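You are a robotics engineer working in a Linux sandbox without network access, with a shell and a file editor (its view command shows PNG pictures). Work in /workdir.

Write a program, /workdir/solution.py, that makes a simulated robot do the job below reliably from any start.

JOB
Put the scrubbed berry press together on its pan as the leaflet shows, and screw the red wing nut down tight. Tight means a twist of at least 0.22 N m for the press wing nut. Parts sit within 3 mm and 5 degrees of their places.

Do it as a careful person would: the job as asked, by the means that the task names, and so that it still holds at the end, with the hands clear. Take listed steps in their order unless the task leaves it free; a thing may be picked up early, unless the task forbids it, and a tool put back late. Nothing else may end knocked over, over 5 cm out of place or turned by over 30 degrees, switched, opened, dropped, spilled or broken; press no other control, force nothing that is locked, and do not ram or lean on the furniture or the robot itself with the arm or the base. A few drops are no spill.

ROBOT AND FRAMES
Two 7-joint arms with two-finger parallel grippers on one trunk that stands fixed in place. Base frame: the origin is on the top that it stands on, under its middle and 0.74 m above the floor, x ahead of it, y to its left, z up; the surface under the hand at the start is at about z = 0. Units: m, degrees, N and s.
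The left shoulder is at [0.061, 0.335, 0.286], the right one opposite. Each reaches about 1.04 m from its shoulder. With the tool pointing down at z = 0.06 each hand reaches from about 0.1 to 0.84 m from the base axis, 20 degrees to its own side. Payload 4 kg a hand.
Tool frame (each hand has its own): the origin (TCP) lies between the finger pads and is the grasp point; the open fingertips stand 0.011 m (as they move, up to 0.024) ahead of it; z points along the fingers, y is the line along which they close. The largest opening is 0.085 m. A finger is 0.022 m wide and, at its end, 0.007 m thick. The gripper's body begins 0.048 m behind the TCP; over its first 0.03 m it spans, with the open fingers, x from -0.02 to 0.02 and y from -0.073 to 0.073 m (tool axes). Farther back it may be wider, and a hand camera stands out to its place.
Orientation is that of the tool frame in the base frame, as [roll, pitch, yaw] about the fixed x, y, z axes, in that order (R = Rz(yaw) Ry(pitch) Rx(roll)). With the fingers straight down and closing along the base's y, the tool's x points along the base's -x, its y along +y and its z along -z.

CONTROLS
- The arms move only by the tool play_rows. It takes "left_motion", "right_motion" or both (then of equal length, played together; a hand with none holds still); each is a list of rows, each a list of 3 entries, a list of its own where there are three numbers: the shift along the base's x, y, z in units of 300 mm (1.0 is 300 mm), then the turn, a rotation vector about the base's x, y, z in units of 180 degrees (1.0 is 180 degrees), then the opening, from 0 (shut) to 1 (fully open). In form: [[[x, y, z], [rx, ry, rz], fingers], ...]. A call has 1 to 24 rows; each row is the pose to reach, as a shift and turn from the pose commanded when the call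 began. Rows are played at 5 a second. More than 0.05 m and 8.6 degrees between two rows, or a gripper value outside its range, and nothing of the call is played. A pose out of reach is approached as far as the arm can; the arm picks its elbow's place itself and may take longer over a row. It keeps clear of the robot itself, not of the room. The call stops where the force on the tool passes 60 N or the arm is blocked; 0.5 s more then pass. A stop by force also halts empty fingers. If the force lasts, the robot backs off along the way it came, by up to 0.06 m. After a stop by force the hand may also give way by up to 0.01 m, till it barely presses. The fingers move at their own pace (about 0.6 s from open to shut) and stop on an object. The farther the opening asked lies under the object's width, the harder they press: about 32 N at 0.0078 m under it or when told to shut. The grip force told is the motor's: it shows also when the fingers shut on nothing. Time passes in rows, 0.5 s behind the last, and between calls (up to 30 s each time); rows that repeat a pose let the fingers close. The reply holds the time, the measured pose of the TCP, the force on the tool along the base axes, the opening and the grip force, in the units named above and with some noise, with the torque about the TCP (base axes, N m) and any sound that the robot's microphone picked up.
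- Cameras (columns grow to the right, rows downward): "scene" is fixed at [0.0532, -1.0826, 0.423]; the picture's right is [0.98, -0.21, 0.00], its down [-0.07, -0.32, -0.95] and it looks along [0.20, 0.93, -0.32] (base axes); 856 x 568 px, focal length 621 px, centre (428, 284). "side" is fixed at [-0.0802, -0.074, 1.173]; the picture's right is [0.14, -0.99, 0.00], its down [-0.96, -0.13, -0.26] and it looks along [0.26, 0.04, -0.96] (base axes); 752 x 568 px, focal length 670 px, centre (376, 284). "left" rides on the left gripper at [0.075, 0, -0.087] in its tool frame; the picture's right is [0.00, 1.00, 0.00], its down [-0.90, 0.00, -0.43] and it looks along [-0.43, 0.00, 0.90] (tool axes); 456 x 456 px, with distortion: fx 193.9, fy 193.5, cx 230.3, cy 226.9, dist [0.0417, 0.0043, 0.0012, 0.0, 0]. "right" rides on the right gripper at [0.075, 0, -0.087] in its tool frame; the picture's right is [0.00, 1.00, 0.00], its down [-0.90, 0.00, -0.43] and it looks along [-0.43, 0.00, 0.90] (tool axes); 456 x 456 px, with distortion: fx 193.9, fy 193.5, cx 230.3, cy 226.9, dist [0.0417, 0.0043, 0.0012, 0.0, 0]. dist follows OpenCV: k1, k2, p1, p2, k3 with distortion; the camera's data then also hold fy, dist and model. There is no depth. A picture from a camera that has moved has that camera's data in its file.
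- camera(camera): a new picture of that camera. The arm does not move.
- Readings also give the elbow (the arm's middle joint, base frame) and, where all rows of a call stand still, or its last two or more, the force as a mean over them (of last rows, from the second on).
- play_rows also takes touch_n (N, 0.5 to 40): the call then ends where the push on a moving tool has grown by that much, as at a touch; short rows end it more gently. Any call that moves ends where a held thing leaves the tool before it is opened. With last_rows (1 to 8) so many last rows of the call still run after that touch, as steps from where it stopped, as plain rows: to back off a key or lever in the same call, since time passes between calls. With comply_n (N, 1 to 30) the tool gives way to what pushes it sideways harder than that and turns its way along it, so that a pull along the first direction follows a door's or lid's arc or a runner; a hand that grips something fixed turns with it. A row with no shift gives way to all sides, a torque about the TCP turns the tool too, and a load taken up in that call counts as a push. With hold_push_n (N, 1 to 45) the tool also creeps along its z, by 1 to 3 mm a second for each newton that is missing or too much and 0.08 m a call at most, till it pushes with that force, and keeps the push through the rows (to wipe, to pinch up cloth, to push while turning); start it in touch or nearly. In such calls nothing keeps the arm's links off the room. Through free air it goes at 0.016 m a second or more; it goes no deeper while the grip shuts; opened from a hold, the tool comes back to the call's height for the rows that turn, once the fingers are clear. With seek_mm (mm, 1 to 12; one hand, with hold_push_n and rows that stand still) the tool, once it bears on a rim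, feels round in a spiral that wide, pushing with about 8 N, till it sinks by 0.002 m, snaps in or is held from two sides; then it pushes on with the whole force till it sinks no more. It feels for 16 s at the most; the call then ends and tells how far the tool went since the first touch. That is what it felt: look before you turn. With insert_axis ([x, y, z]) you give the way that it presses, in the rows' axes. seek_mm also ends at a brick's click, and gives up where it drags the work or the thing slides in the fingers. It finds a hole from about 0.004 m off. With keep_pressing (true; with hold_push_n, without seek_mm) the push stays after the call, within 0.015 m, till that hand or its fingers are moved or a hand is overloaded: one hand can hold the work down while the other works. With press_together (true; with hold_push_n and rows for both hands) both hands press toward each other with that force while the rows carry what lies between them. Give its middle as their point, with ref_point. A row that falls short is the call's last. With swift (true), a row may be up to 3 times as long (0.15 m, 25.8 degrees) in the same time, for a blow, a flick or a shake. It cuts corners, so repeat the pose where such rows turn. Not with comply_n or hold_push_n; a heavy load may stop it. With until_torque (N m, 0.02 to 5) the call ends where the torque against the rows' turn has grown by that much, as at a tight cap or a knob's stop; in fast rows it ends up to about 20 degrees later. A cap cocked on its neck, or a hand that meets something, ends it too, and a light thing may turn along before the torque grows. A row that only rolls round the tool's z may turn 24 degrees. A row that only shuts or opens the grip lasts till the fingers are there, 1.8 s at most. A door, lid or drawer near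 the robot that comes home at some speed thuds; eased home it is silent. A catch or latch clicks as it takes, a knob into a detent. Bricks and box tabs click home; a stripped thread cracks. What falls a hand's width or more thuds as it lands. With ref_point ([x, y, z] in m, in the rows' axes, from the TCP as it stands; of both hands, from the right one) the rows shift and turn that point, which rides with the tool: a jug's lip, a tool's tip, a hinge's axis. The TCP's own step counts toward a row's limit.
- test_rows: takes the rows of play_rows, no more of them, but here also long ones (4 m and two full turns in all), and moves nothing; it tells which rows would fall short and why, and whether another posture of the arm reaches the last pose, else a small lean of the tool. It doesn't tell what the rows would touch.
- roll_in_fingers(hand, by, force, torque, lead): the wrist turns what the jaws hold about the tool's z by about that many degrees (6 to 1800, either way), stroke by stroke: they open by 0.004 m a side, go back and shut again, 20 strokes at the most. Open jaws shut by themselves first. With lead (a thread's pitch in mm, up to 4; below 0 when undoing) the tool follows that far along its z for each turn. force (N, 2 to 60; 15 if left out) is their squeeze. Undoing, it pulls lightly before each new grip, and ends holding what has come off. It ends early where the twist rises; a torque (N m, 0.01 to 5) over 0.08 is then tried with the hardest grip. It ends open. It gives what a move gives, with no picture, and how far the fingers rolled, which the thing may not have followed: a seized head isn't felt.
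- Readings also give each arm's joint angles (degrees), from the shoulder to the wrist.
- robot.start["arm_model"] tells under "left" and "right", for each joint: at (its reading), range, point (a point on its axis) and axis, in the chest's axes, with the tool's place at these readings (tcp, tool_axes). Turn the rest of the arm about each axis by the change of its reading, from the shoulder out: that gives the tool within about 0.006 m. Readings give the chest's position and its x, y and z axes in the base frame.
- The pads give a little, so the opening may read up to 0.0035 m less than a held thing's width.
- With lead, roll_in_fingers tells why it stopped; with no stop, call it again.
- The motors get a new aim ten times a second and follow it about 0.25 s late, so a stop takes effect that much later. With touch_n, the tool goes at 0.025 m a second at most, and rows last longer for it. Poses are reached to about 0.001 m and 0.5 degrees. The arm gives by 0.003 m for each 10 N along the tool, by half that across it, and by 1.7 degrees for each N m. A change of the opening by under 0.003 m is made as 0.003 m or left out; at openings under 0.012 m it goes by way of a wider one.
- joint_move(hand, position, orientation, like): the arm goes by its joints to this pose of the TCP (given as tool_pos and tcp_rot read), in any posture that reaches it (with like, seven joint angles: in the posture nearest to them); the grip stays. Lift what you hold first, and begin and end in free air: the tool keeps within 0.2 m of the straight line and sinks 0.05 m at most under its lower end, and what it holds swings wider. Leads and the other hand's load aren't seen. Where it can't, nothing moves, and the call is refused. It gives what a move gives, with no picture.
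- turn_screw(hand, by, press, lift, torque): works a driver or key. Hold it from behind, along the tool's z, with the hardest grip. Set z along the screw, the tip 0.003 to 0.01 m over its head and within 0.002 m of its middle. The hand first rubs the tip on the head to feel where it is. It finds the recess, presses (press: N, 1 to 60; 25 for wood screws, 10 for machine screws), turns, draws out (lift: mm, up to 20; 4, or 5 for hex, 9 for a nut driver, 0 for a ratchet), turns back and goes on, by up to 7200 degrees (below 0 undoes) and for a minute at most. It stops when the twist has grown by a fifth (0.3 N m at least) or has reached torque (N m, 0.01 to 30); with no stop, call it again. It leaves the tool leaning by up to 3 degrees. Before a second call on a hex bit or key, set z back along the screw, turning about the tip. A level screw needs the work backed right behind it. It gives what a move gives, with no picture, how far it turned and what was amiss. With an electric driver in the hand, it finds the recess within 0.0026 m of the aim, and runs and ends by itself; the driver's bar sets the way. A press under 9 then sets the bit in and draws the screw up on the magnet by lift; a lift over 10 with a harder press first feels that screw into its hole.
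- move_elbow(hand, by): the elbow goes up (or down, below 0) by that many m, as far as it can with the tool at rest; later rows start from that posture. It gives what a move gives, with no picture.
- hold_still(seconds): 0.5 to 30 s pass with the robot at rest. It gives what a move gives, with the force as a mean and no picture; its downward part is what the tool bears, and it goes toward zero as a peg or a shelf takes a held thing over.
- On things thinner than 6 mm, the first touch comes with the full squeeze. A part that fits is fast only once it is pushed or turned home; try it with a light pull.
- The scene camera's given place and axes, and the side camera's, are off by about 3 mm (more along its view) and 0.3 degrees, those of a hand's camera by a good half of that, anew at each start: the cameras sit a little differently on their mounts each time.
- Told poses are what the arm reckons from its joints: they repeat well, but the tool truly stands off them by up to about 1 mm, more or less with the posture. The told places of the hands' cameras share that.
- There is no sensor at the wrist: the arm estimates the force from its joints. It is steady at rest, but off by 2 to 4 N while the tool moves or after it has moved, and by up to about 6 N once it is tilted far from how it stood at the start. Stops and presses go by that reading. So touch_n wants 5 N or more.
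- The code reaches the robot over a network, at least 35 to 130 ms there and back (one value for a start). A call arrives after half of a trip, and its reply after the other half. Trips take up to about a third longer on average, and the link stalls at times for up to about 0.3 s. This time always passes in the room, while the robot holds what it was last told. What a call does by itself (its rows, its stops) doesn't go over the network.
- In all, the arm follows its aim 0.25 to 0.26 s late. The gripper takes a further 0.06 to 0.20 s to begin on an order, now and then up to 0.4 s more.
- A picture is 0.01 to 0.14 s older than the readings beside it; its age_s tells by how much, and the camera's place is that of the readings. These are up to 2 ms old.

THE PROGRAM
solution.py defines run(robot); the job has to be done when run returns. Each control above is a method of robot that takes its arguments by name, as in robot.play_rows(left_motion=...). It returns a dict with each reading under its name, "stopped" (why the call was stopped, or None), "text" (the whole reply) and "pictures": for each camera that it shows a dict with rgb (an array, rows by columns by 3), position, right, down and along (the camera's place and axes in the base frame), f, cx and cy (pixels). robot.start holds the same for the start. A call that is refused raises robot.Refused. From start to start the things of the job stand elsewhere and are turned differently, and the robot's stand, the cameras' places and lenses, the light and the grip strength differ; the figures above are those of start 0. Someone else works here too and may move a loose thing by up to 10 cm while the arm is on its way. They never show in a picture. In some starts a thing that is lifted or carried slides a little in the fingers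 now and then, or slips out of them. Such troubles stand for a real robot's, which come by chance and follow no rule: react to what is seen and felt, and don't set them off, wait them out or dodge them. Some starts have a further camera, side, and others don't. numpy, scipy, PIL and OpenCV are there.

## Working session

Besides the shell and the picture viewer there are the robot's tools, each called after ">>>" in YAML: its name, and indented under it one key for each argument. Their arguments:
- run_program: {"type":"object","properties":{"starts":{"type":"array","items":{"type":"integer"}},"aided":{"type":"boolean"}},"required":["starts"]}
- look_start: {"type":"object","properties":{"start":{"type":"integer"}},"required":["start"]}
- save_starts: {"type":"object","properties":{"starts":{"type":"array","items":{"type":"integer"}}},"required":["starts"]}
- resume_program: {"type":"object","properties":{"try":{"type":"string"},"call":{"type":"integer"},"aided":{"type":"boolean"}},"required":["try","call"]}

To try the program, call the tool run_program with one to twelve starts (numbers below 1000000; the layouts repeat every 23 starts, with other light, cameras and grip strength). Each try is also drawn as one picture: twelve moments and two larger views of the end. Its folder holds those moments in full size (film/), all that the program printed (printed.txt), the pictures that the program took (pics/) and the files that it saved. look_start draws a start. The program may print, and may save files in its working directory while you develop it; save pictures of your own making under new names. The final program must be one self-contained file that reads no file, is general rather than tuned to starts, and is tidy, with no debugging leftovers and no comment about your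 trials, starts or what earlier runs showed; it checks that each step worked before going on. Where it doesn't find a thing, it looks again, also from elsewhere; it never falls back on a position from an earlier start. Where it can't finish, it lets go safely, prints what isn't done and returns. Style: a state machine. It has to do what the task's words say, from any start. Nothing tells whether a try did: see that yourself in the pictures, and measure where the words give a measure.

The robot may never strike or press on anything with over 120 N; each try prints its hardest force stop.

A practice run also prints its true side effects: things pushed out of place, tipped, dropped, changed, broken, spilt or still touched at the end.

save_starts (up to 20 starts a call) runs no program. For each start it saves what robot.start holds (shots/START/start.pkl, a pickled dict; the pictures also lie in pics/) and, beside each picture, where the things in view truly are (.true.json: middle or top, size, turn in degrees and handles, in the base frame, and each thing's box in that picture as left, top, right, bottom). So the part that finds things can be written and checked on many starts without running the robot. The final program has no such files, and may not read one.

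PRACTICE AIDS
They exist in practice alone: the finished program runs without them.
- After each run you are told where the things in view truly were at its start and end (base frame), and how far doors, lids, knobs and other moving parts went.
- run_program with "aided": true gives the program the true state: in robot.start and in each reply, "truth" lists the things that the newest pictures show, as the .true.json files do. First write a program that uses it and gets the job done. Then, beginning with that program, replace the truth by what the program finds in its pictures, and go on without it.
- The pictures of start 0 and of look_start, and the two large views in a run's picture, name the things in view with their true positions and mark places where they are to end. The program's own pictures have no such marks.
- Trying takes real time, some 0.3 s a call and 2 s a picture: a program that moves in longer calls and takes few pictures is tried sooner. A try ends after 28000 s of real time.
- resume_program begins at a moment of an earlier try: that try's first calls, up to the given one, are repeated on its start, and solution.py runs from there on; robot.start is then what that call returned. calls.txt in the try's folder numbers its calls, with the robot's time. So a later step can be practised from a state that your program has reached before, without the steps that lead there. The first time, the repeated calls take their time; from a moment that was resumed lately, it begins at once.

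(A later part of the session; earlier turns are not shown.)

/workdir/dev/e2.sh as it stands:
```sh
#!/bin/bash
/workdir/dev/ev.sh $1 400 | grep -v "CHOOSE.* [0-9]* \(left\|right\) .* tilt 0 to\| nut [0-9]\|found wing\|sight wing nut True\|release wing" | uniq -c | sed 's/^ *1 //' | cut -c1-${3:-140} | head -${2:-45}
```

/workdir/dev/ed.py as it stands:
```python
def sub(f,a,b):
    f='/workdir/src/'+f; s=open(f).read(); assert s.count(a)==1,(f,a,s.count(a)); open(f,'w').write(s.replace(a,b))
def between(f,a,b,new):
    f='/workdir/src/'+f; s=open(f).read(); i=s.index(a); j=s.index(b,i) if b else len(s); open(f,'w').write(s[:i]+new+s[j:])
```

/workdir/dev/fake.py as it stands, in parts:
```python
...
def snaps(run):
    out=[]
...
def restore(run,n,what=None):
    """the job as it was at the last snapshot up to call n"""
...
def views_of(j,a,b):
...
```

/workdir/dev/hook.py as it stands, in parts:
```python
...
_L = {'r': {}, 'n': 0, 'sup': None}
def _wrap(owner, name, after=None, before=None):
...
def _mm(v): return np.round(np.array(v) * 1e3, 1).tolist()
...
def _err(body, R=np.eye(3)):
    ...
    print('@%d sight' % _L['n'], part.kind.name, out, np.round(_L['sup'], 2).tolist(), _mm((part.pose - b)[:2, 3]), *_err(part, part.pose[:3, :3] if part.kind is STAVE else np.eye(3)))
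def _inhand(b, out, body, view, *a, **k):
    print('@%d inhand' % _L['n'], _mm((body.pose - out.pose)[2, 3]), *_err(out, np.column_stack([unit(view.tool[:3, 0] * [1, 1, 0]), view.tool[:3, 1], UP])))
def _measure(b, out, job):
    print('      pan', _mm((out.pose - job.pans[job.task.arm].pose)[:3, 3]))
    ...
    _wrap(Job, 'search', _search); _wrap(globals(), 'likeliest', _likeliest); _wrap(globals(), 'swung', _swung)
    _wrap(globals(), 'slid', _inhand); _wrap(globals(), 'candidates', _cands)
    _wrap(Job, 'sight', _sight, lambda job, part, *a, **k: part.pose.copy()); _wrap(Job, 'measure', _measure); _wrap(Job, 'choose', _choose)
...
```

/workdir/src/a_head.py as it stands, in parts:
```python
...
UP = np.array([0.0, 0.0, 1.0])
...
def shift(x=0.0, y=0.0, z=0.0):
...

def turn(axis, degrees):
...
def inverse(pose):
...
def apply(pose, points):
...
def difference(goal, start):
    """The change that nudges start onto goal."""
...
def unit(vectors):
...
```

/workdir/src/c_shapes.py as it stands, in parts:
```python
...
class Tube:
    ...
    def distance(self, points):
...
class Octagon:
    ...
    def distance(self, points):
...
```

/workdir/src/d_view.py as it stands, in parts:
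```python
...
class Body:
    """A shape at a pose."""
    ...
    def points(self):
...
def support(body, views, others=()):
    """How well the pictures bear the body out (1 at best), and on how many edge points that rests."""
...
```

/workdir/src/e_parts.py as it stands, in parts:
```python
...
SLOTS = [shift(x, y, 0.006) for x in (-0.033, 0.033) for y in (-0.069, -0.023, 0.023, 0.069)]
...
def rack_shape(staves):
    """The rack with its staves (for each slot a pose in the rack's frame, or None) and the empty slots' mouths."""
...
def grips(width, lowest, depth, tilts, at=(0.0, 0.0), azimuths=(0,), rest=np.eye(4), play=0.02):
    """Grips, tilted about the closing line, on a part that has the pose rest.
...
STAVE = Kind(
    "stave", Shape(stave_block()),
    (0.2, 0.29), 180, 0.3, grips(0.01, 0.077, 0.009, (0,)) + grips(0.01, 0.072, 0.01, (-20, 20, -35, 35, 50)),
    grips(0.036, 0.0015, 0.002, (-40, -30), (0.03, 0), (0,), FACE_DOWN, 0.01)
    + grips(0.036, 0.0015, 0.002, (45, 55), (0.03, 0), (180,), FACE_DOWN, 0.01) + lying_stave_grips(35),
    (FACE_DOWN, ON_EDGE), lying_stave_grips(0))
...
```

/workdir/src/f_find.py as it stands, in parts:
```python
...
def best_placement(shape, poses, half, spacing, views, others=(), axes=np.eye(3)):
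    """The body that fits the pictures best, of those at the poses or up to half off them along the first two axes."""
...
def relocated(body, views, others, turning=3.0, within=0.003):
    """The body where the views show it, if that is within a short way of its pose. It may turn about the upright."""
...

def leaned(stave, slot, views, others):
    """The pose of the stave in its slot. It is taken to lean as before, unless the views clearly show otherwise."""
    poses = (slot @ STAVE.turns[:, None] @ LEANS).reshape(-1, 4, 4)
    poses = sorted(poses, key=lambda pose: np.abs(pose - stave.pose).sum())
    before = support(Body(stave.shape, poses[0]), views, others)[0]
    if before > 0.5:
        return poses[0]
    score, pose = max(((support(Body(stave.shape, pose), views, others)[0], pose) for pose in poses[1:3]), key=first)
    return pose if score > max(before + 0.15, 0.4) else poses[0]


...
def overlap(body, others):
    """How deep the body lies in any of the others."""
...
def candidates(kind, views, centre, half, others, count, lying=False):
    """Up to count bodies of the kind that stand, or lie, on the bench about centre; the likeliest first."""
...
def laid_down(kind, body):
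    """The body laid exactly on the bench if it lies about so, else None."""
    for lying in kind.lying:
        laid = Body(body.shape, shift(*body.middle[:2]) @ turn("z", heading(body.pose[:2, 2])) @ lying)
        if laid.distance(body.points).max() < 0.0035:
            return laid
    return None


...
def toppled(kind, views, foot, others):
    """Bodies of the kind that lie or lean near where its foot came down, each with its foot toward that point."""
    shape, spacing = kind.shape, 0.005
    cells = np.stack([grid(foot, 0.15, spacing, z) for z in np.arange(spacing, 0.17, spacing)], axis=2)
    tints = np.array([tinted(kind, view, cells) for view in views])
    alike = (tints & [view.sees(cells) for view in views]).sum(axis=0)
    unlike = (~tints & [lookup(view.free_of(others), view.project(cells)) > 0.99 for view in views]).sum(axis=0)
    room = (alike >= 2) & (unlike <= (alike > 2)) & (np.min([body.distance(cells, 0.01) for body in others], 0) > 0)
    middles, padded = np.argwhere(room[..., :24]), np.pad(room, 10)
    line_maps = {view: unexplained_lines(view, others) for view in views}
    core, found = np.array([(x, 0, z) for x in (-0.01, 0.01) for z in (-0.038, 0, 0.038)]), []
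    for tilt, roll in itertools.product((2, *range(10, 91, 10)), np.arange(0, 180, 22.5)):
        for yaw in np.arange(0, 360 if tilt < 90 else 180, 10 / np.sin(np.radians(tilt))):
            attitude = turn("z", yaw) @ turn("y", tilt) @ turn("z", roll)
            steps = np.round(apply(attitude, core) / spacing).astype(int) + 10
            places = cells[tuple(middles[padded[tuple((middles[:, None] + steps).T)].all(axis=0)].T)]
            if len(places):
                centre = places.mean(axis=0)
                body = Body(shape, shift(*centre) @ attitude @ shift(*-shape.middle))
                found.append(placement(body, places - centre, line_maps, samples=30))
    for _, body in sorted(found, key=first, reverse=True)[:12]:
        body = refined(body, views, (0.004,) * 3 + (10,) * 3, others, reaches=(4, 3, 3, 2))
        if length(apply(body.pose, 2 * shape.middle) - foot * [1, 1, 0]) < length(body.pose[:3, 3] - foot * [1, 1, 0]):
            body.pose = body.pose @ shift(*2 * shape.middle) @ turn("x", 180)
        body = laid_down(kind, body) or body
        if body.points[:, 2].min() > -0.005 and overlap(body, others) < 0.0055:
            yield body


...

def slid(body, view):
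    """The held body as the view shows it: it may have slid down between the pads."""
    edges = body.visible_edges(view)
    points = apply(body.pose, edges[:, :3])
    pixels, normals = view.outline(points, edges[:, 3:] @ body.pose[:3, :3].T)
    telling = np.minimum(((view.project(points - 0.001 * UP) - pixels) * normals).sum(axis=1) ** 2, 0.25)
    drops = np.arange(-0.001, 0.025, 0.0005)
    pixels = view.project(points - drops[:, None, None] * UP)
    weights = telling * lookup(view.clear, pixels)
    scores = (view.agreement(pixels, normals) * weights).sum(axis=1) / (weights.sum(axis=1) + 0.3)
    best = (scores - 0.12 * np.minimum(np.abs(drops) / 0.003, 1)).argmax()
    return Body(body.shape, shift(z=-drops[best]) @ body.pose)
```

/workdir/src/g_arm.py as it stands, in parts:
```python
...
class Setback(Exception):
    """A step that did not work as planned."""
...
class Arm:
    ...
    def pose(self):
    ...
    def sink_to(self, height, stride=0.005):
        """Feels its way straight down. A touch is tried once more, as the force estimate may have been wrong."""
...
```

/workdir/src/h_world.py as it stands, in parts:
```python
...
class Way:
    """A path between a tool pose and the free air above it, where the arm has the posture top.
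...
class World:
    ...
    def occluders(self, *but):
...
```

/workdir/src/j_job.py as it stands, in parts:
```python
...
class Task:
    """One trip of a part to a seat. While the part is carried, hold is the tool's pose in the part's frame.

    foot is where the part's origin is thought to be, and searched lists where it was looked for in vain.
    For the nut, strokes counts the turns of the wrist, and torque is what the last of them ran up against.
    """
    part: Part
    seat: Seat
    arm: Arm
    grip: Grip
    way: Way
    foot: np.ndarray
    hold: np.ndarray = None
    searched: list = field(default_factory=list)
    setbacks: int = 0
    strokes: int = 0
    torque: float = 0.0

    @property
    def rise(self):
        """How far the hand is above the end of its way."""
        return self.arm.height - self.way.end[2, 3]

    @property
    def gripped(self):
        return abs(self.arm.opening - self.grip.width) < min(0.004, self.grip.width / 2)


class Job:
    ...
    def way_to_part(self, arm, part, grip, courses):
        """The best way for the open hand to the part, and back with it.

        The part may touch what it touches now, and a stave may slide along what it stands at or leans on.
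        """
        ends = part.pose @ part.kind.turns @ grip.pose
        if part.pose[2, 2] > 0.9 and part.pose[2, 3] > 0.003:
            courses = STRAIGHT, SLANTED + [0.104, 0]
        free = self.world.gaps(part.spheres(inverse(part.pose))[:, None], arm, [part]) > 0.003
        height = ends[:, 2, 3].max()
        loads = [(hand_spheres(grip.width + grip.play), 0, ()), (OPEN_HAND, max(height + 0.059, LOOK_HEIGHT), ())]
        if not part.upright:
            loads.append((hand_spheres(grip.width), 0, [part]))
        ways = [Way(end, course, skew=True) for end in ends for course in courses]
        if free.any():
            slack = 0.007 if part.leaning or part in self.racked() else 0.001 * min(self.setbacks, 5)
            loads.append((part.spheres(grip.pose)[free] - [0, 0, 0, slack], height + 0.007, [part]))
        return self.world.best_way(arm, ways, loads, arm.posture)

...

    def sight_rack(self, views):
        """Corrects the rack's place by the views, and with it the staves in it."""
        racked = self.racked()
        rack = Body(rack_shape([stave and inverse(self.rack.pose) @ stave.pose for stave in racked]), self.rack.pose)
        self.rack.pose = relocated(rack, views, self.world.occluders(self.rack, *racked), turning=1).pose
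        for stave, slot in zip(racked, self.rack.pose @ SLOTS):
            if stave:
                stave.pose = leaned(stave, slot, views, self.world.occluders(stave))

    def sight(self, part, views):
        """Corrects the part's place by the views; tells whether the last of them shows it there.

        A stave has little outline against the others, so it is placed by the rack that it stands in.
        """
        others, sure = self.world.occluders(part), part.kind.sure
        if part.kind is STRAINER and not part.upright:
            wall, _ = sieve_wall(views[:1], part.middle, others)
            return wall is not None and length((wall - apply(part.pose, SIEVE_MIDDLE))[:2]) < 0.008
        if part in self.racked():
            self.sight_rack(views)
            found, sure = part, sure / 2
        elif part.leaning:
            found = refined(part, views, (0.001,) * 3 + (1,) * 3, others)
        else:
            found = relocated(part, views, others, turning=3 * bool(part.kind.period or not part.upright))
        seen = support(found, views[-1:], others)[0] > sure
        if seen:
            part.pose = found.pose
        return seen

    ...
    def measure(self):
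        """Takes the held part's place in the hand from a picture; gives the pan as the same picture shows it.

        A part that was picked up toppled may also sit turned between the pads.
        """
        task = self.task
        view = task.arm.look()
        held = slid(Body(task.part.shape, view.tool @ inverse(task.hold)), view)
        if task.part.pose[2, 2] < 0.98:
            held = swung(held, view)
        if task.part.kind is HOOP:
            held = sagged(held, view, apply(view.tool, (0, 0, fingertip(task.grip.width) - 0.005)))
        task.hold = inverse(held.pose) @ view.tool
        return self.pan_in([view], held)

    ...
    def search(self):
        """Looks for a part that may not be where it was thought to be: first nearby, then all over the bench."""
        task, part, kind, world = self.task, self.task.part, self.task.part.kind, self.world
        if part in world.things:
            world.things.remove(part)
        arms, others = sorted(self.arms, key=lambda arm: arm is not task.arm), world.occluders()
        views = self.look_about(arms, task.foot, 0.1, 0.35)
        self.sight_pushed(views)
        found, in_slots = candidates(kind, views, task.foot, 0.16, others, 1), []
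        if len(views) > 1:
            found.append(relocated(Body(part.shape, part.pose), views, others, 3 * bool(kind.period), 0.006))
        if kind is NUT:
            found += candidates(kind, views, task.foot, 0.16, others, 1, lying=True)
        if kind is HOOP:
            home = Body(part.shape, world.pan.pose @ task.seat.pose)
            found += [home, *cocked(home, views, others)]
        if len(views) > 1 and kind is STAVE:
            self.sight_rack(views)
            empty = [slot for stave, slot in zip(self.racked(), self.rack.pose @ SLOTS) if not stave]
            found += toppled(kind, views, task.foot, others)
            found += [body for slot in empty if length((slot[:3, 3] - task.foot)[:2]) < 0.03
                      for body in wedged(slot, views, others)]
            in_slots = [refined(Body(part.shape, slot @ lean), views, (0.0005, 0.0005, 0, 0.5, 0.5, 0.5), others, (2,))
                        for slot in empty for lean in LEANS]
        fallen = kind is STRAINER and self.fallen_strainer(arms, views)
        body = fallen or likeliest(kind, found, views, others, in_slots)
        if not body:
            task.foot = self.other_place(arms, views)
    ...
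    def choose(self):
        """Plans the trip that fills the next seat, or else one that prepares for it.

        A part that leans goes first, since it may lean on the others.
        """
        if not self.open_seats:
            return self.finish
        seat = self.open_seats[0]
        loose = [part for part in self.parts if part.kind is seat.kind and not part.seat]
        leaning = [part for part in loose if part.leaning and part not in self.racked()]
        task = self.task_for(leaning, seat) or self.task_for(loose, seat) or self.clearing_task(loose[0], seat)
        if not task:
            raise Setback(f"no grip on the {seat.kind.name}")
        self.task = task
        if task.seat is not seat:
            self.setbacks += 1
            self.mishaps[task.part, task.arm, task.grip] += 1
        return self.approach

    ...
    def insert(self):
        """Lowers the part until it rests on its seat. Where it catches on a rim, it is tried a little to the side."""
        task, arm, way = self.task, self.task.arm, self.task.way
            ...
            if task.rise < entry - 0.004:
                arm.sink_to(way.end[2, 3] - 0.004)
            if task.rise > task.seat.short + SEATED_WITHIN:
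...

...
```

```bash
cd /workdir/dev && cp -r ../src /workdir/dev/src_029 && cat > e30.py <<'E'
from ed import *
# Q1
sub('f_find.py','''def slid(body, view):
    """The held body as the view shows it: it may have slid down between the pads."""
''','''def slide(body, view, so_far):
    """How much farther the view shows the held body to have slid down between the pads than was thought so far."""
''')
sub('f_find.py','drops = np.arange(-0.001, 0.025, 0.0005)','drops = np.arange(-0.001, 0.025, 0.0005) - so_far')
sub('f_find.py','''    best = (scores - 0.12 * np.minimum(np.abs(drops) / 0.003, 1)).argmax()
    return Body(body.shape, shift(z=-drops[best]) @ body.pose)''','''    return drops[(scores - 0.12 * np.minimum(np.abs(drops) / 0.003, 1)).argmax()]''')
sub('j_job.py','''        held = slid(Body(task.part.shape, view.tool @ inverse(task.hold)), view)
''','''        held = Body(task.part.shape, view.tool @ inverse(task.hold))
        drop = slide(held, view, task.slid)
        held.pose, task.slid = shift(z=-drop) @ held.pose, task.slid + drop
''')
sub('j_job.py','''    """One trip of a part to a seat. While the part is carried, hold is the tool's pose in the part's frame.

    foot is''','''    """One trip of a part to a seat.

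    While the part is carried, hold is the tool's pose in the part's frame, and slid how far it has sunk in the grip.
    foot is''')
sub('j_job.py','''    hold: np.ndarray = None
''','''    hold: np.ndarray = None
    slid: float = 0.0
''')
sub('j_job.py','arm.sink_to(way.end[2, 3] - 0.004)','arm.sink_to(way.end[2, 3] - task.slid - 0.004)')
# Q2, Q3
sub('f_find.py','''        body = laid_down(kind, body) or body
        if body.points[:, 2].min() > -0.005 and overlap(body, others) < 0.0055:
            yield body''','''        sunk = max(-body.points[:, 2].min(), 0)
        body.pose = shift(z=sunk) @ body.pose
        body = laid_down(kind, body) or body
        if sunk < 0.005 and all(other.distance(apply(body.pose, core + shape.middle)).min() > 0 for other in others):
            yield body''')
sub('f_find.py','if laid.distance(body.points).max() < 0.0035:','if laid.distance(body.points).max() < 0.0045:')
sub('j_job.py','''        if not task:
            raise Setback(f"no grip on the {seat.kind.name}")
''','''        if not task:
            part, arm = loose[self.setbacks % len(loose)], self.active or self.arms[0]
            self.task = Task(part, seat, arm, seat.kind.grips[0], Way(arm.pose), part.pose[:3, 3])
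            raise Setback(f"no grip on the {seat.kind.name}")
''')
# Q4
between('j_job.py','    def sight_rack(self','    def sight(self','''    def sight_rack(self, views, widely=False):
        """Corrects the rack's place by the views, and with it the staves in it."""
        racked = self.racked()
        others = self.world.occluders(self.rack, *racked)
        rack = Body(rack_shape([stave and inverse(self.rack.pose) @ stave.pose for stave in racked]), self.rack.pose)
        rack = relocated(rack, views, others, turning=1)
        if widely:
            rack = pushed(rack, views, others)
        moved, self.rack.pose = rack.pose @ inverse(self.rack.pose), rack.pose
        for stave in filter(None, racked):
            stave.pose = moved @ stave.pose
        for stave, slot in zip(racked, self.rack.pose @ SLOTS):
            if stave:
                stave.pose = leaned(stave, slot, views, self.world.occluders(stave))

''')
sub('f_find.py','''def leaned(stave''','''def pushed(body, views, others):
    """The body, or else the same some way off and turned, if the views clearly show it there."""
    poses = [body.pose @ turn("z", angle) for angle in range(-21, 22, 3)]
    found = relocated(best_placement(body.shape, poses, 0.1, 0.004, views, others), views, others)
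    return found if support(found, views, others)[0] > support(body, views, others)[0] + 0.15 else body


def leaned(stave''')
sub('j_job.py','''        found, in_slots = candidates(kind, views, task.foot, 0.16, others, 1), []
''','''        if len(views) > 1 and kind is STAVE:
            self.sight_rack(views, widely=True)
        found, in_slots = candidates(kind, views, task.foot, 0.16, others, 1), []
''')
sub('j_job.py','''            self.sight_rack(views)
            empty =''','''            empty =''')
E
python3 e30.py && cd .. && python3 - <<'E'
s=open('/workdir/dev/hook.py').read()
a=s.index('def _inhand'); b=s.index('def _measure')
s=s[:a]+'''def _inhand(b, out, body, view, *a, **k):
    print('@%d inhand' % _L['n'], _mm(out), *_err(Body(body.shape, shift(z=-out) @ body.pose), np.column_stack([unit(view.tool[:3, 0] * [1, 1, 0]), view.tool[:3, 1], UP])))
'''+s[b:]
s=s.replace("_wrap(globals(), 'slid', _inhand)","_wrap(globals(), 'slide', _inhand)")
open('/workdir/dev/hook.py','w').write(s)
E
./build.sh dev; cat dev/common.py | head -40; cat dev/t78.py dev/t79.py dev/t80.py; dev/e2.sh 029_start49 60
```

```text
2246 solution.py
import sys,pickle,glob,json,time,os
sys.path.insert(0,'/workdir/dev')
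exec(''.join(open(f).read() for f in sorted(glob.glob('/workdir/src/*.py'))),globals())
from sheet import sheet
from geo import ld,plane,ortho,onz
np.set_printoptions(precision=4,suppress=True,linewidth=200)
def overlay(view,bodies,scale=3,crop=None,others=(),col=(0,255,255)):
    im=cv2.resize(np.clip(view.image,0,255).astype(np.uint8),None,fx=scale,fy=scale,interpolation=cv2.INTER_CUBIC)
    m=cv2.resize(view.clear,None,fx=scale,fy=scale)<0.5; im[m,2]=np.minimum(255,im[m,2].astype(int)+40)
    for b in bodies:
        e=b.visible_edges(view,[o for o in others if o is not b])
        for u in view.project(apply(b.pose,e[:,:3])): cv2.circle(im,tuple(((u+.5)*scale-.5).round().astype(int).tolist()),1 if scale>2 else 0,col,-1)
    if crop:
        c=(view.project(bodies[0].middle)*scale).astype(int); h=crop*scale//2
        im=np.pad(im,((2*h,2*h),(2*h,2*h),(0,0))); c=np.clip(c,-h,456*scale+h)+2*h; im=im[c[1]-h:c[1]+h,c[0]-h:c[0]+h]
    return im
def records(run):
    out=[]
    with open(f'{run}/log.pkl','rb') as f:
        while True:
            try: out.append(pickle.load(f))
            except (EOFError,pickle.UnpicklingError): return out
def survey_data(run):
    """calibrated views of a survey run (x2)"""
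    R=records(run); st=R[0][2]
    class Rb: start=st
    rd=Readings(Rb); arms={h:Arm(rd,h) for h in('left','right')}
    fv=[a.first_view for a in arms.values()]
    for v in fv: learn_cast(v)
    pan=find_pan(fv); V={h:[] for h in arms}
    last=st
    for n,kw,r in R[1:]:
        if 'left_tool_pos' in r: last=r
        if n=='camera': V[kw['camera']].append(View(r['pictures'][kw['camera']],arms[kw['camera']].lens,toolpose(last,kw['camera']),0.085))
    P=[calibrate(arms[h].lens,pan,V[h][:4]) for h in arms]
    s=int(run.split('start')[-1])
    tr=json.load(open(f'/workdir/shots/{s%23}/pics/000_left.true.json'))['things']
    return arms,P,V,tr
SURVEYS=sorted(glob.glob('/workdir/runs/009_*')+glob.glob('/workdir/runs/010_*'),key=lambda r:int(r.split('start')[-1]))
KIND={'outlet strainer':STRAINER,'drain plate':DRAIN_PLATE,'wooden press plate':PRESS_PLATE,'spacer block':SPACER,'thrust collar':COLLAR,'oak stave':STAVE,'basket hoop':HOOP} if 'STRAINER' in globals() else {}
"""cache candidates of all first stave searches -> cand/*.pkl"""
from fake import *
os.makedirs('cand',exist_ok=True)
for d in sorted(glob.glob("/workdir/runs/02[368]*"))[int(sys.argv[1])::2]:
    run=d.split('/')[-1]
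    if int(run[:3])<17 or not os.path.exists(d+'/snap.pkl') or not os.path.exists(d+'/log.pkl'): continue
    S=snaps(run); lim={'028_start46':260,'028_start53':420,'028_start55':460}.get(run,1e9)
    for i,(a,b) in enumerate(zip(S,S[1:])):
        if a['what']!='search' or not a['task'] or S[i-1]['what']=='search' or a['parts'][a['task']['part']][0]!='stave' or a['n']>lim: continue
        f=f'cand/{run}@{a["n"]}.pkl'
        if os.path.exists(f): continue
        try:
            j=restore(run,a['n'],'search'); V=views_of(j,a['n']+1,b['n'])[:4]
        except Exception as e: continue
        if len(V)<2: continue
        t=j.task; p=t.part; w=j.world
        if p in w.things: w.things.remove(p)
        O=w.occluders(); found=candidates(STAVE,V,t.foot,.16,O,1)+[relocated(Body(p.shape,p.pose),V,O,3,.006)]
        j.sight_rack(V); found+=toppled(STAVE,V,t.foot,O); found+=[b for s,slot in zip(j.racked(),j.rack.pose@SLOTS) if not s and length((slot[:3,3]-t.foot)[:2])<.03 for b in wedged(slot,V,O)]
        slots=[refined(Body(p.shape,slot@lean),V,(.0005,.0005,0,.5,.5,.5),O,(2,)) for s,slot in zip(j.racked(),j.rack.pose@SLOTS) for lean in LEANS if not s]
        T={tuple(x['centre']):x for v in V for x in v.truth if x['name']=='oak stave'}.values()
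        K=[q.middle for q in j.parts if q.kind is STAVE and q is not p]
        tr=max(T,key=lambda x:length(np.array(x['centre'])-K).min()) if T else None
        pickle.dump(dict(run=run,n=a['n'],end=b['n'],found=[x.pose for x in found],slots=[x.pose for x in slots],truth=tr,rack=j.rack.pose,parts=[q.pose for q in j.parts]),open(f,'wb'))
"""rescore cached stave candidates"""
from fake import *
def feats(body,V,O,masks):
    A=[];M=[];D=[]
    for v in V:
        e=body.visible_edges(v,O); px,nr=v.outline(apply(body.pose,e[:,:3]),e[:,3:]@body.pose[:3,:3].T)
        A.append(v.agreement(px,nr)); D.append(np.abs(e[:,3:]).argmax(1))
        tree,kn=masks[v]; m=np.zeros(len(px),bool)
        for i,nb in enumerate(tree.query_ball_point(px,2.5)):
            m[i]=len(nb) and np.abs(kn[nb]@nr[i]).max()>.95
        M.append(m)
    return np.concatenate(A),np.concatenate(M),np.concatenate(D),tinted_share(STAVE,body,V,O)
out=[]
for f in sorted(glob.glob('cand/*.pkl'))[int(sys.argv[1])::2]:
    c=pickle.load(open(f,'rb')); j=restore(c['run'],c['n'],'search'); V=views_of(j,c['n']+1,c['end'])[:4]; p=j.task.part
    j.rack.pose=c['rack']
    for q,T in zip(j.parts,c['parts']): q.pose=T
    O=j.world.occluders(p); masks={}
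    for v in V:
        P=[v.outline(apply(b.pose,e[:,:3]),e[:,3:]@b.pose[:3,:3].T) for b in O for e in [b.visible_edges(v,[o for o in O if o is not b])]]
        masks[v]=cKDTree(np.vstack([x[0] for x in P])),np.vstack([x[1] for x in P])
    rows=[]
    for fav,poses in enumerate((c['found'],c['slots'])):
        for T in poses:
            b=Body(STAVE.shape,T); tr=c['truth']
            rows.append((fav,1e3*length(b.middle-tr['centre']) if tr else -1,angle_between(T[:3,2],UP),*feats(b,V,O,masks)))
    out.append((f[5:-4],c['truth'] and c['truth']['tilt'],rows))
pickle.dump(out,open(f'/tmp/sc{sys.argv[1]}.pkl','wb'))
import pickle,numpy as np
o=sorted(pickle.load(open('/tmp/sc0.pkl','rb'))+pickle.load(open('/tmp/sc1.pkl','rb')),key=lambda x:x[0])
def now(a,m,d,t): return a.sum()/(len(a)+5)*len(a)/(len(a)+20)
def unex(a,m,d,t): return a[~m].sum()/((~m).sum()+60)
def weak(a,m,d,t): return min(a[d==k].sum()/((d==k).sum()+5) for k in range(3))
for name,tilt,rows in o:
    line=f'{name:18} {tilt!s:4}'
    for F in (now,unex,weak):
        s=[(F(*r[3:])+.1*r[0],r[1]) for r in rows]
        g=max([x for x in s if x[1]<5],default=(0,0)); b=max([x for x in s if x[1]>9],default=(0,0))
        line+=f' | {g[0]:.2f} vs {b[0]:.2f}({b[1]:3.0f}){"!" if b[0]>g[0] else " "}'
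    print(line)
@48 DROP 0.1 [0.1, 2.4, 0.0, 0.5, -2.9, 1.3] racked 8
@59 likeliest [(0.86, 406, 90), (0.3, 331, 46), (0.29, 338, 43), (0.27, 311, 47), (0.22, 398, 0)]
@59 search stave [266.5, 88.7, 5.0] tilt 90 err [0.5, -0.3, 0.0] tilt 90
@95 DROP 0.03 [0.7, 0.4, 0.0, 1.1, 1.2, -1.5] racked 6
@106 likeliest [(0.7, 474, 36), (0.53, 579, 32), (0.35, 530, 37), (0.27, 511, 14), (0.18, 425, 8)]
@106 search stave [418.2, 187.5, 54.4] tilt 36 err [0.2, 0.5, -0.6] tilt 36
@106 CHOOSE stave ASIDE left grip 19 course 0.002 tilt 36 to tilt 0 cost 1.6 [413.6, 214.7]
@123 swung [-1.0, 0.0, 1.1, 0.0, -0.7, 0.0] sup 0.66 tilt 0.7 err [-4.3, 14.2, 12.9] tilt 8
@126 swung [-0.1, 0.0, -0.0, 0.0, 0.2, 0.0] sup 0.28 tilt 0.2 err [-4.1, 13.3, -2.0] tilt 7
@138 sight stave False [-0.07, 94.0] [2.7, -3.4]
Setback in approach: the stave is not where it was
@147 likeliest [(0.55, 382, 0), (0.52, 482, 2), (0.51, 490, 2), (0.46, 432, 8), (0.4, 438, 7)]
@147 search stave [451.8, 259.2, 47.5] tilt 0 err [-0.2, -0.8, -6.5] tilt 0
@152 sight stave False [0.14, 96.0] [0.3, -0.2]
Setback in approach: the stave is not where it was
@162 likeliest [(0.55, 540, 3), (0.52, 424, 0), (0.5, 544, 0), (0.38, 473, 72), (0.37, 468, 12)]
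@162 search stave [431.6, 182.3, 71.9] tilt 3 err [0.6, 0.3, 17.9] tilt 0
@173 DROP 0.04 [-3.1, -3.4, 0.0, -3.5, 1.6, 0.4] racked 4
@184 likeliest [(0.83, 401, 90), (0.83, 400, 90), (0.7, 404, 90), (0.67, 427, 78), (0.63, 420, 0)]
@184 search stave [408.3, 32.6, 18.0] tilt 90 err [0.3, 0.6, 0.0] tilt 90
@187 sight stave False [0.11, 94.0] [-1.5, -1.8]
Setback in approach: the stave is not where it was
@196 likeliest [(0.6, 486, 1), (0.6, 483, 1), (0.54, 494, 2), (0.54, 475, 0), (0.38, 450, 99)]
@196 search stave [323.4, 210.8, 53.1] tilt 1 err [0.4, -0.2, -0.9] tilt 0
@219 PROBE 0.1588
@227 PROBE 0.1586
@235 PROBE 0.1583
@241 PROBE 0.1584
Setback in check: the stave is not seen in its place
@264 likeliest [(0.91, 424, 89), (0.2, 75, 0), (0.19, 437, 0), (0.18, 272, 7), (0.17, 103, 7)]
@264 search stave [325.7, -141.3, 74.9] tilt 89 err [-0.3, -0.3, -0.1] tilt 89
@264 CHOOSE stave ASIDE right grip 6 course 0.0 tilt 89 to tilt 0 cost 1.1 [288.9, -111.3]
@282 swung [3.8, -0.0, 4.3, 0.0, 3.7, -0.0] sup 0.79 tilt 3.7 err [1.2, 0.6, -2.7] tilt 4
@284 swung [-0.1, 0.0, 0.0, 0.0, -0.0, -0.0] sup 0.78 tilt 0.3 err [0.4, 0.5, -3.4] tilt 0
@294 CHOOSE stave 7 left grip 0 course 0.0 tilt 7 to tilt 0 cost 0.6 [473.5, 201.8]
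@300 sight stave False [0.04, 94.0] [0.9, 2.4] err [6.1, -7.4, 0.1] tilt 0
Setback in approach: the stave is not where it was
@310 likeliest [(0.63, 322, 0), (0.54, 419, 1), (0.41, 581, 100), (0.4, 421, 79), (0.4, 391, 84)]
@310 search stave [365.0, 227.6, 47.5] tilt 0 err [-1.0, 0.6, -6.5] tilt 0
@310 CHOOSE stave 7 left grip 0 course 0.0 tilt 3 to tilt 0 cost 0.5 [429.5, 181.5]
Setback in grasp: the stave is not between the fingers
@329 likeliest [(0.63, 470, 0), (0.63, 469, 0), (0.53, 586, 3), (0.42, 385, 93), (0.39, 398, 89)]
@329 search stave [431.5, 182.2, 53.0] tilt 0 err [0.5, 0.2, -1.0] tilt 0
Setback in grasp: the stave is not between the fingers
@348 likeliest [(0.52, 443, 3), (0.47, 405, 10), (0.38, 433, 109), (0.37, 384, 90), (0.32, 575, 94)]
Setback in search: the stave was not found
@381 likeliest [(0.38, 409, 90), (0.37, 409, 90), (0.33, 489, 80), (0.28, 548, 89), (0.26, 584, 72)]
Setback in search: the stave was not found
@414 likeliest [(0.39, 399, 90), (0.33, 386, 90), (0.32, 387, 90), (0.27, 516, 90), (0.2, 378, 0)]
Setback in search: the stave was not found
Not done. Not in place: 7 x stave.
```

```bash
cd /workdir/dev && cat > t88.py <<'E'
"""wide rack re-find on all logged stave searches"""
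from fake import *
for d in sorted(glob.glob("/workdir/runs/02[69]*"))[int(sys.argv[1])::2]:
    run=d.split('/')[-1]
    if not os.path.exists(d+'/snap.pkl') or not os.path.exists(d+'/log.pkl'): continue
    S=snaps(run); k=0
    for a,b in zip(S,S[1:]):
        if a['what']!='search' or not a['task'] or a['parts'][a['task']['part']][0]!='stave': continue
        k+=1
        if k>5: break
        j=restore(run,a['n'],'search'); V=views_of(j,a['n']+1,b['n'])[:4]
        if len(V)<2: continue
        if j.task.part in j.world.things: j.world.things.remove(j.task.part)
        racked=j.racked(); O=j.world.occluders(j.rack,*racked); t=time.time()
        rack=Body(rack_shape([s and inverse(j.rack.pose)@s.pose for s in racked]),j.rack.pose); r1=relocated(rack,V,O,turning=1)
        poses=[r1.pose@turn('z',x) for x in range(-21,22,3)]; r2=relocated(best_placement(rack.shape,poses,.1,.004,V,O),V,O)
        print(run,a['n'],sum(map(bool,racked)),np.round([support(r1,V,O)[0],support(r2,V,O)[0]],2),np.round(difference(r2.pose,r1.pose)[[0,1,5]]*[1e3,1e3,1],1),round(time.time()-t,1),flush=True)
E
(python3 t88.py 0 > /tmp/a0 2>&1 & python3 t88.py 1 > /tmp/a1 2>&1; wait); sort /tmp/a0 /tmp/a1
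```

```text
026_start37 362 2 [0.68 0.68] [0. 0. 0.] 7.4
026_start42 231 7 [0.62 0.62] [ 0.  0. -0.] 22.1
026_start42 250 7 [0.62 0.62] [-0.  0.  0.] 17.8
026_start46 291 5 [0.62 0.62] [ 0.  0. -0.] 13.6
026_start46 323 5 [0.6 0.6] [-0. -0.  0.] 10.4
026_start46 355 5 [0.64 0.64] [-0.  0.  0.] 15.4
026_start46 367 5 [0.64 0.64] [-0. -0.  0.] 12.8
026_start46 397 5 [0.63 0.63] [ 0. -0.  0.] 12.5
029_start46 176 4 [0.59 0.59] [-0. -0.  0.] 10.3
029_start46 201 4 [0.7 0.7] [-0.  0. -0.] 7.6
029_start46 232 3 [0.76 0.76] [-0.  0. -0.] 8.9
029_start46 336 1 [0.65 0.65] [-0. -0. -0.] 8.2
029_start46 50 7 [0.54 0.54] [0. 0. 0.] 20.3
029_start49 139 5 [0.11 0.61] [-12.1  41.    6.2] 9.6
029_start49 153 4 [0.18 0.61] [-15.   44.6   5.4] 7.4
029_start49 175 3 [0.18 0.7 ] [-18.5  55.3   6.6] 7.3
029_start49 50 7 [0.65 0.65] [ 0.  0. -0.] 15.9
029_start49 97 5 [0.56 0.56] [ 0.  0. -0.] 9.5
029_start52 127 5 [0.67 0.67] [-0.  0. -0.] 14.0
029_start52 234 3 [0.61 0.61] [ 0. -0. -0.] 9.8
029_start52 263 3 [0.55 0.55] [ 0. -0.  0.] 10.1
029_start52 294 3 [0.61 0.61] [ 0. -0.  0.] 9.7
029_start52 79 6 [0.65 0.65] [-0. -0. -0.] 19.2
029_start53 154 4 [0.56 0.56] [-0.  0. -0.] 8.2
029_start53 226 2 [0.69 0.69] [-0.  0. -0.] 7.5
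029_start53 404 0 [0.78 0.78] [ 0.  0. -0.] 7.9
029_start53 76 6 [0.65 0.65] [ 0. -0. -0.] 20.1
029_start55 160 3 [0.71 0.71] [-0.  0.  0.] 9.0
029_start55 181 2 [0.57 0.57] [ 0. -0. -0.] 7.8
029_start55 202 1 [0.62 0.62] [ 0. -0.  0.] 7.4
029_start56 130 5 [0.56 0.56] [-0.  0. -0.] 14.5
029_start56 350 1 [0.68 0.68] [-0. -0.  0.] 8.3
029_start56 50 7 [0.58 0.58] [-0.  0. -0.] 25.4
029_start56 80 7 [0.64 0.64] [ 0.  0. -0.] 20.5
029_start58 155 3 [0.69 0.69] [-0. -0.  0.] 7.9
029_start58 176 2 [0.69 0.69] [0. 0. 0.] 7.9
029_start58 49 7 [0.63 0.63] [-0. -0. -0.] 24.6
029_start59 109 5 [0.44 0.44] [ 0. -0. -0.] 9.8
029_start59 185 2 [0.64 0.64] [ 0. -0. -0.] 6.8
029_start59 274 1 [0.6 0.6] [ 0. -0. -0.] 6.5
029_start59 325 1 [0.68 0.68] [-0.  0. -0.] 7.0
029_start59 513 0 [0.78 0.78] [ 0. -0.  0.] 6.7
029_start60 104 6 [0.62 0.62] [-0.  0.  0.] 19.4
029_start60 155 5 [0.72 0.72] [ 0. -0.  0.] 13.7
029_start60 384 0 [0.78 0.78] [0. 0. 0.] 8.2
029_start60 51 7 [0.66 0.66] [-0.  0. -0.] 20.5
029_start60 81 7 [0.7 0.7] [ 0.  0. -0.] 21.7
029_start61 128 6 [0.56 0.56] [-0.  0. -0.] 7.7
029_start61 149 5 [0.61 0.61] [ 0. -0. -0.] 7.3
029_start61 291 1 [0.74 0.74] [-0.  0.  0.] 6.6
029_start61 394 0 [0.76 0.76] [0. 0. 0.] 5.9
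029_start61 53 7 [0.47 0.47] [ 0. -0. -0.] 7.8
```

```bash
cd /workdir/dev && cat > e31.py <<'E'
from ed import *
between('f_find.py','def pushed(','def leaned(','''def pushed(body, views, others):
    """The body, or else the same some way off and turned, if the views show it there and not where it was."""
    if support(body, views, others)[0] > 0.35:
        return body
    poses = [body.pose @ turn("z", angle) for angle in range(-21, 22, 3)]
    found = relocated(best_placement(body.shape, poses, 0.1, 0.004, views, others), views, others)
    return found if support(found, views, others)[0] > 0.4 else body


''')
sub('j_job.py','if part.pose[2, 2] > 0.9 and part.pose[2, 3] > 0.003:','if part.pose[2, 2] > 0.6 and part.pose[2, 3] > 0.003:')
E
python3 e31.py; cd ..; dev/e2.sh 029_start58 70 | tail -50
```

```text
@337 swung [-1.9, -0.0, 0.3, -0.0, -1.3, 0.0] sup 0.85 tilt 1.2 err [1.4, 0.5, -1.9] tilt 0
@341 swung [-0.8, -0.0, 1.0, 0.0, -0.2, -0.0] sup 0.83 tilt 0.3 err [1.3, 0.4, -2.9] tilt 1
@347 swung [-0.6, -0.0, -0.3, 0.0, -0.5, -0.0] sup 0.69 tilt 0.3 err [0.8, 1.0, -3.1] tilt 1
@347 PROBE 0.1072
@385 CHOOSE stave ASIDE right grip 22 course 0.006 tilt 90 to tilt 90 cost 1.6 [267.2, 266.7]
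@399 swung [-0.1, -0.0, 0.8, 0.0, -0.2, -0.0] sup 0.81 tilt 90.0 err [1.3, -0.8, -0.9] tilt 90
@403 swung [-0.2, -0.0, 0.2, 0.0, -0.3, 0.0] sup 0.83 tilt 90.2 err [0.8, -0.9, -0.9] tilt 90
@413 CHOOSE stave ASIDE right grip 7 course 0.0 tilt 90 to tilt 0 cost 1.6 [557.6, -143.3]
@428 swung [0.3, -0.0, 0.9, -0.0, 0.2, 0.0] sup 0.88 tilt 0.2 err [1.4, 0.5, -0.4] tilt 0
@432 swung [-0.7, -0.0, 0.1, -0.0, -0.4, 0.0] sup 0.75 tilt 0.3 err [1.7, 0.4, -0.9] tilt 0
@436 swung [-0.4, 0.0, 0.3, -0.0, -0.1, 0.0] sup 0.64 tilt 0.2 err [0.8, 0.5, -1.5] tilt 0
@436 PROBE 0.1107
@443 swung [-0.3, 0.0, 0.4, 0.0, -0.0, -0.0] sup 0.66 tilt 0.3 err [0.8, 0.8, -2.3] tilt 0
@443 PROBE 0.1103
@448 swung [-1.2, 0.0, -0.2, 0.0, -0.8, -0.0] sup 0.68 tilt 0.9 err [0.5, 1.1, -2.2] tilt 0
@448 PROBE 0.1105
@453 swung [0.1, 0.0, 1.1, 0.0, 0.5, -0.0] sup 0.68 tilt 0.7 err [0.3, 0.5, -3.7] tilt 1
@453 PROBE 0.1099
@459 swung [-0.5, -0.0, 0.3, 0.0, -0.2, -0.0] sup 0.67 tilt 0.2 err [0.1, 1.5, -4.0] tilt 1
@459 PROBE 0.1103
@463 swung [-0.2, -0.0, 0.3, 0.0, -0.0, -0.0] sup 0.64 tilt 0.1 err [-0.0, 1.4, -4.3] tilt 1
@463 PROBE 0.1103
@467 swung [-0.5, -0.0, 0.2, -0.0, -0.2, 0.0] sup 0.68 tilt 0.1 err [-0.0, 1.2, -5.0] tilt 1
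@467 PROBE 0.1102
@474 swung [-0.3, 0.0, -0.9, -0.0, -0.6, 0.0] sup 0.69 tilt 0.5 err [-0.1, 1.9, -4.5] tilt 0
@474 PROBE 0.1104
@479 swung [-0.6, -0.0, -1.2, 0.0, -1.0, -0.0] sup 0.68 tilt 1.1 err [-0.7, 1.4, -4.6] tilt 0
Setback in insert: the stave did not go home
@483 swung [0.4, -0.0, -0.0, -0.0, 0.2, 0.0] sup 0.89 tilt 0.3 err [-0.6, 1.0, -3.9] tilt 1
@487 swung [-0.6, -0.0, -0.5, 0.0, -0.4, -0.0] sup 0.76 tilt 0.6 err [0.5, 1.3, -4.1] tilt 1
@490 swung [-0.8, 0.0, -1.4, -0.0, -1.0, 0.0] sup 0.69 tilt 1.1 err [1.2, 1.0, -4.6] tilt 1
@490 PROBE 0.1096
@497 swung [1.0, -0.0, 0.7, -0.0, 0.7, 0.0] sup 0.74 tilt 0.6 err [0.0, 1.1, -4.1] tilt 1
@497 PROBE 0.1091
@503 swung [-0.2, -0.0, -0.4, -0.0, -0.3, 0.0] sup 0.71 tilt 0.6 err [0.4, 1.2, -4.6] tilt 0
@503 PROBE 0.109
@509 swung [0.5, 0.0, 0.3, 0.0, 0.4, -0.0] sup 0.73 tilt 0.6 err [0.5, 0.8, -3.8] tilt 1
@509 PROBE 0.1092
@515 swung [-1.2, -0.0, -1.6, 0.0, -1.3, -0.0] sup 0.74 tilt 1.0 err [0.7, 1.2, -4.5] tilt 1
@515 PROBE 0.109
@519 swung [0.9, 0.0, 0.9, -0.0, 0.9, 0.0] sup 0.72 tilt 0.8 err [0.4, 0.8, -3.6] tilt 2
@519 PROBE 0.109
@525 swung [0.1, 0.0, -0.0, -0.0, 0.0, 0.0] sup 0.7 tilt 0.4 err [0.8, 0.9, -3.7] tilt 1
@525 PROBE 0.1091
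@531 swung [-0.1, 0.0, -0.2, -0.0, -0.1, 0.0] sup 0.71 tilt 0.3 err [-0.2, 1.3, -3.8] tilt 1
@531 PROBE 0.1092
@537 swung [-0.3, -0.0, 0.1, 0.0, -0.1, -0.0] sup 0.72 tilt 0.2 err [0.2, 1.3, -3.9] tilt 1
Setback in insert: the stave did not go home
@544 swung [1.0, 0.0, -0.5, 0.0, 0.6, 0.0] sup 0.77 tilt 89.4 err [-1.6, -2.2, -2.1] tilt 89
@547 swung [0.4, -0.0, -0.1, -0.0, 0.2, -0.0] sup 0.77 tilt 90.0 err [-0.8, -2.3, -1.9] tilt 90
```

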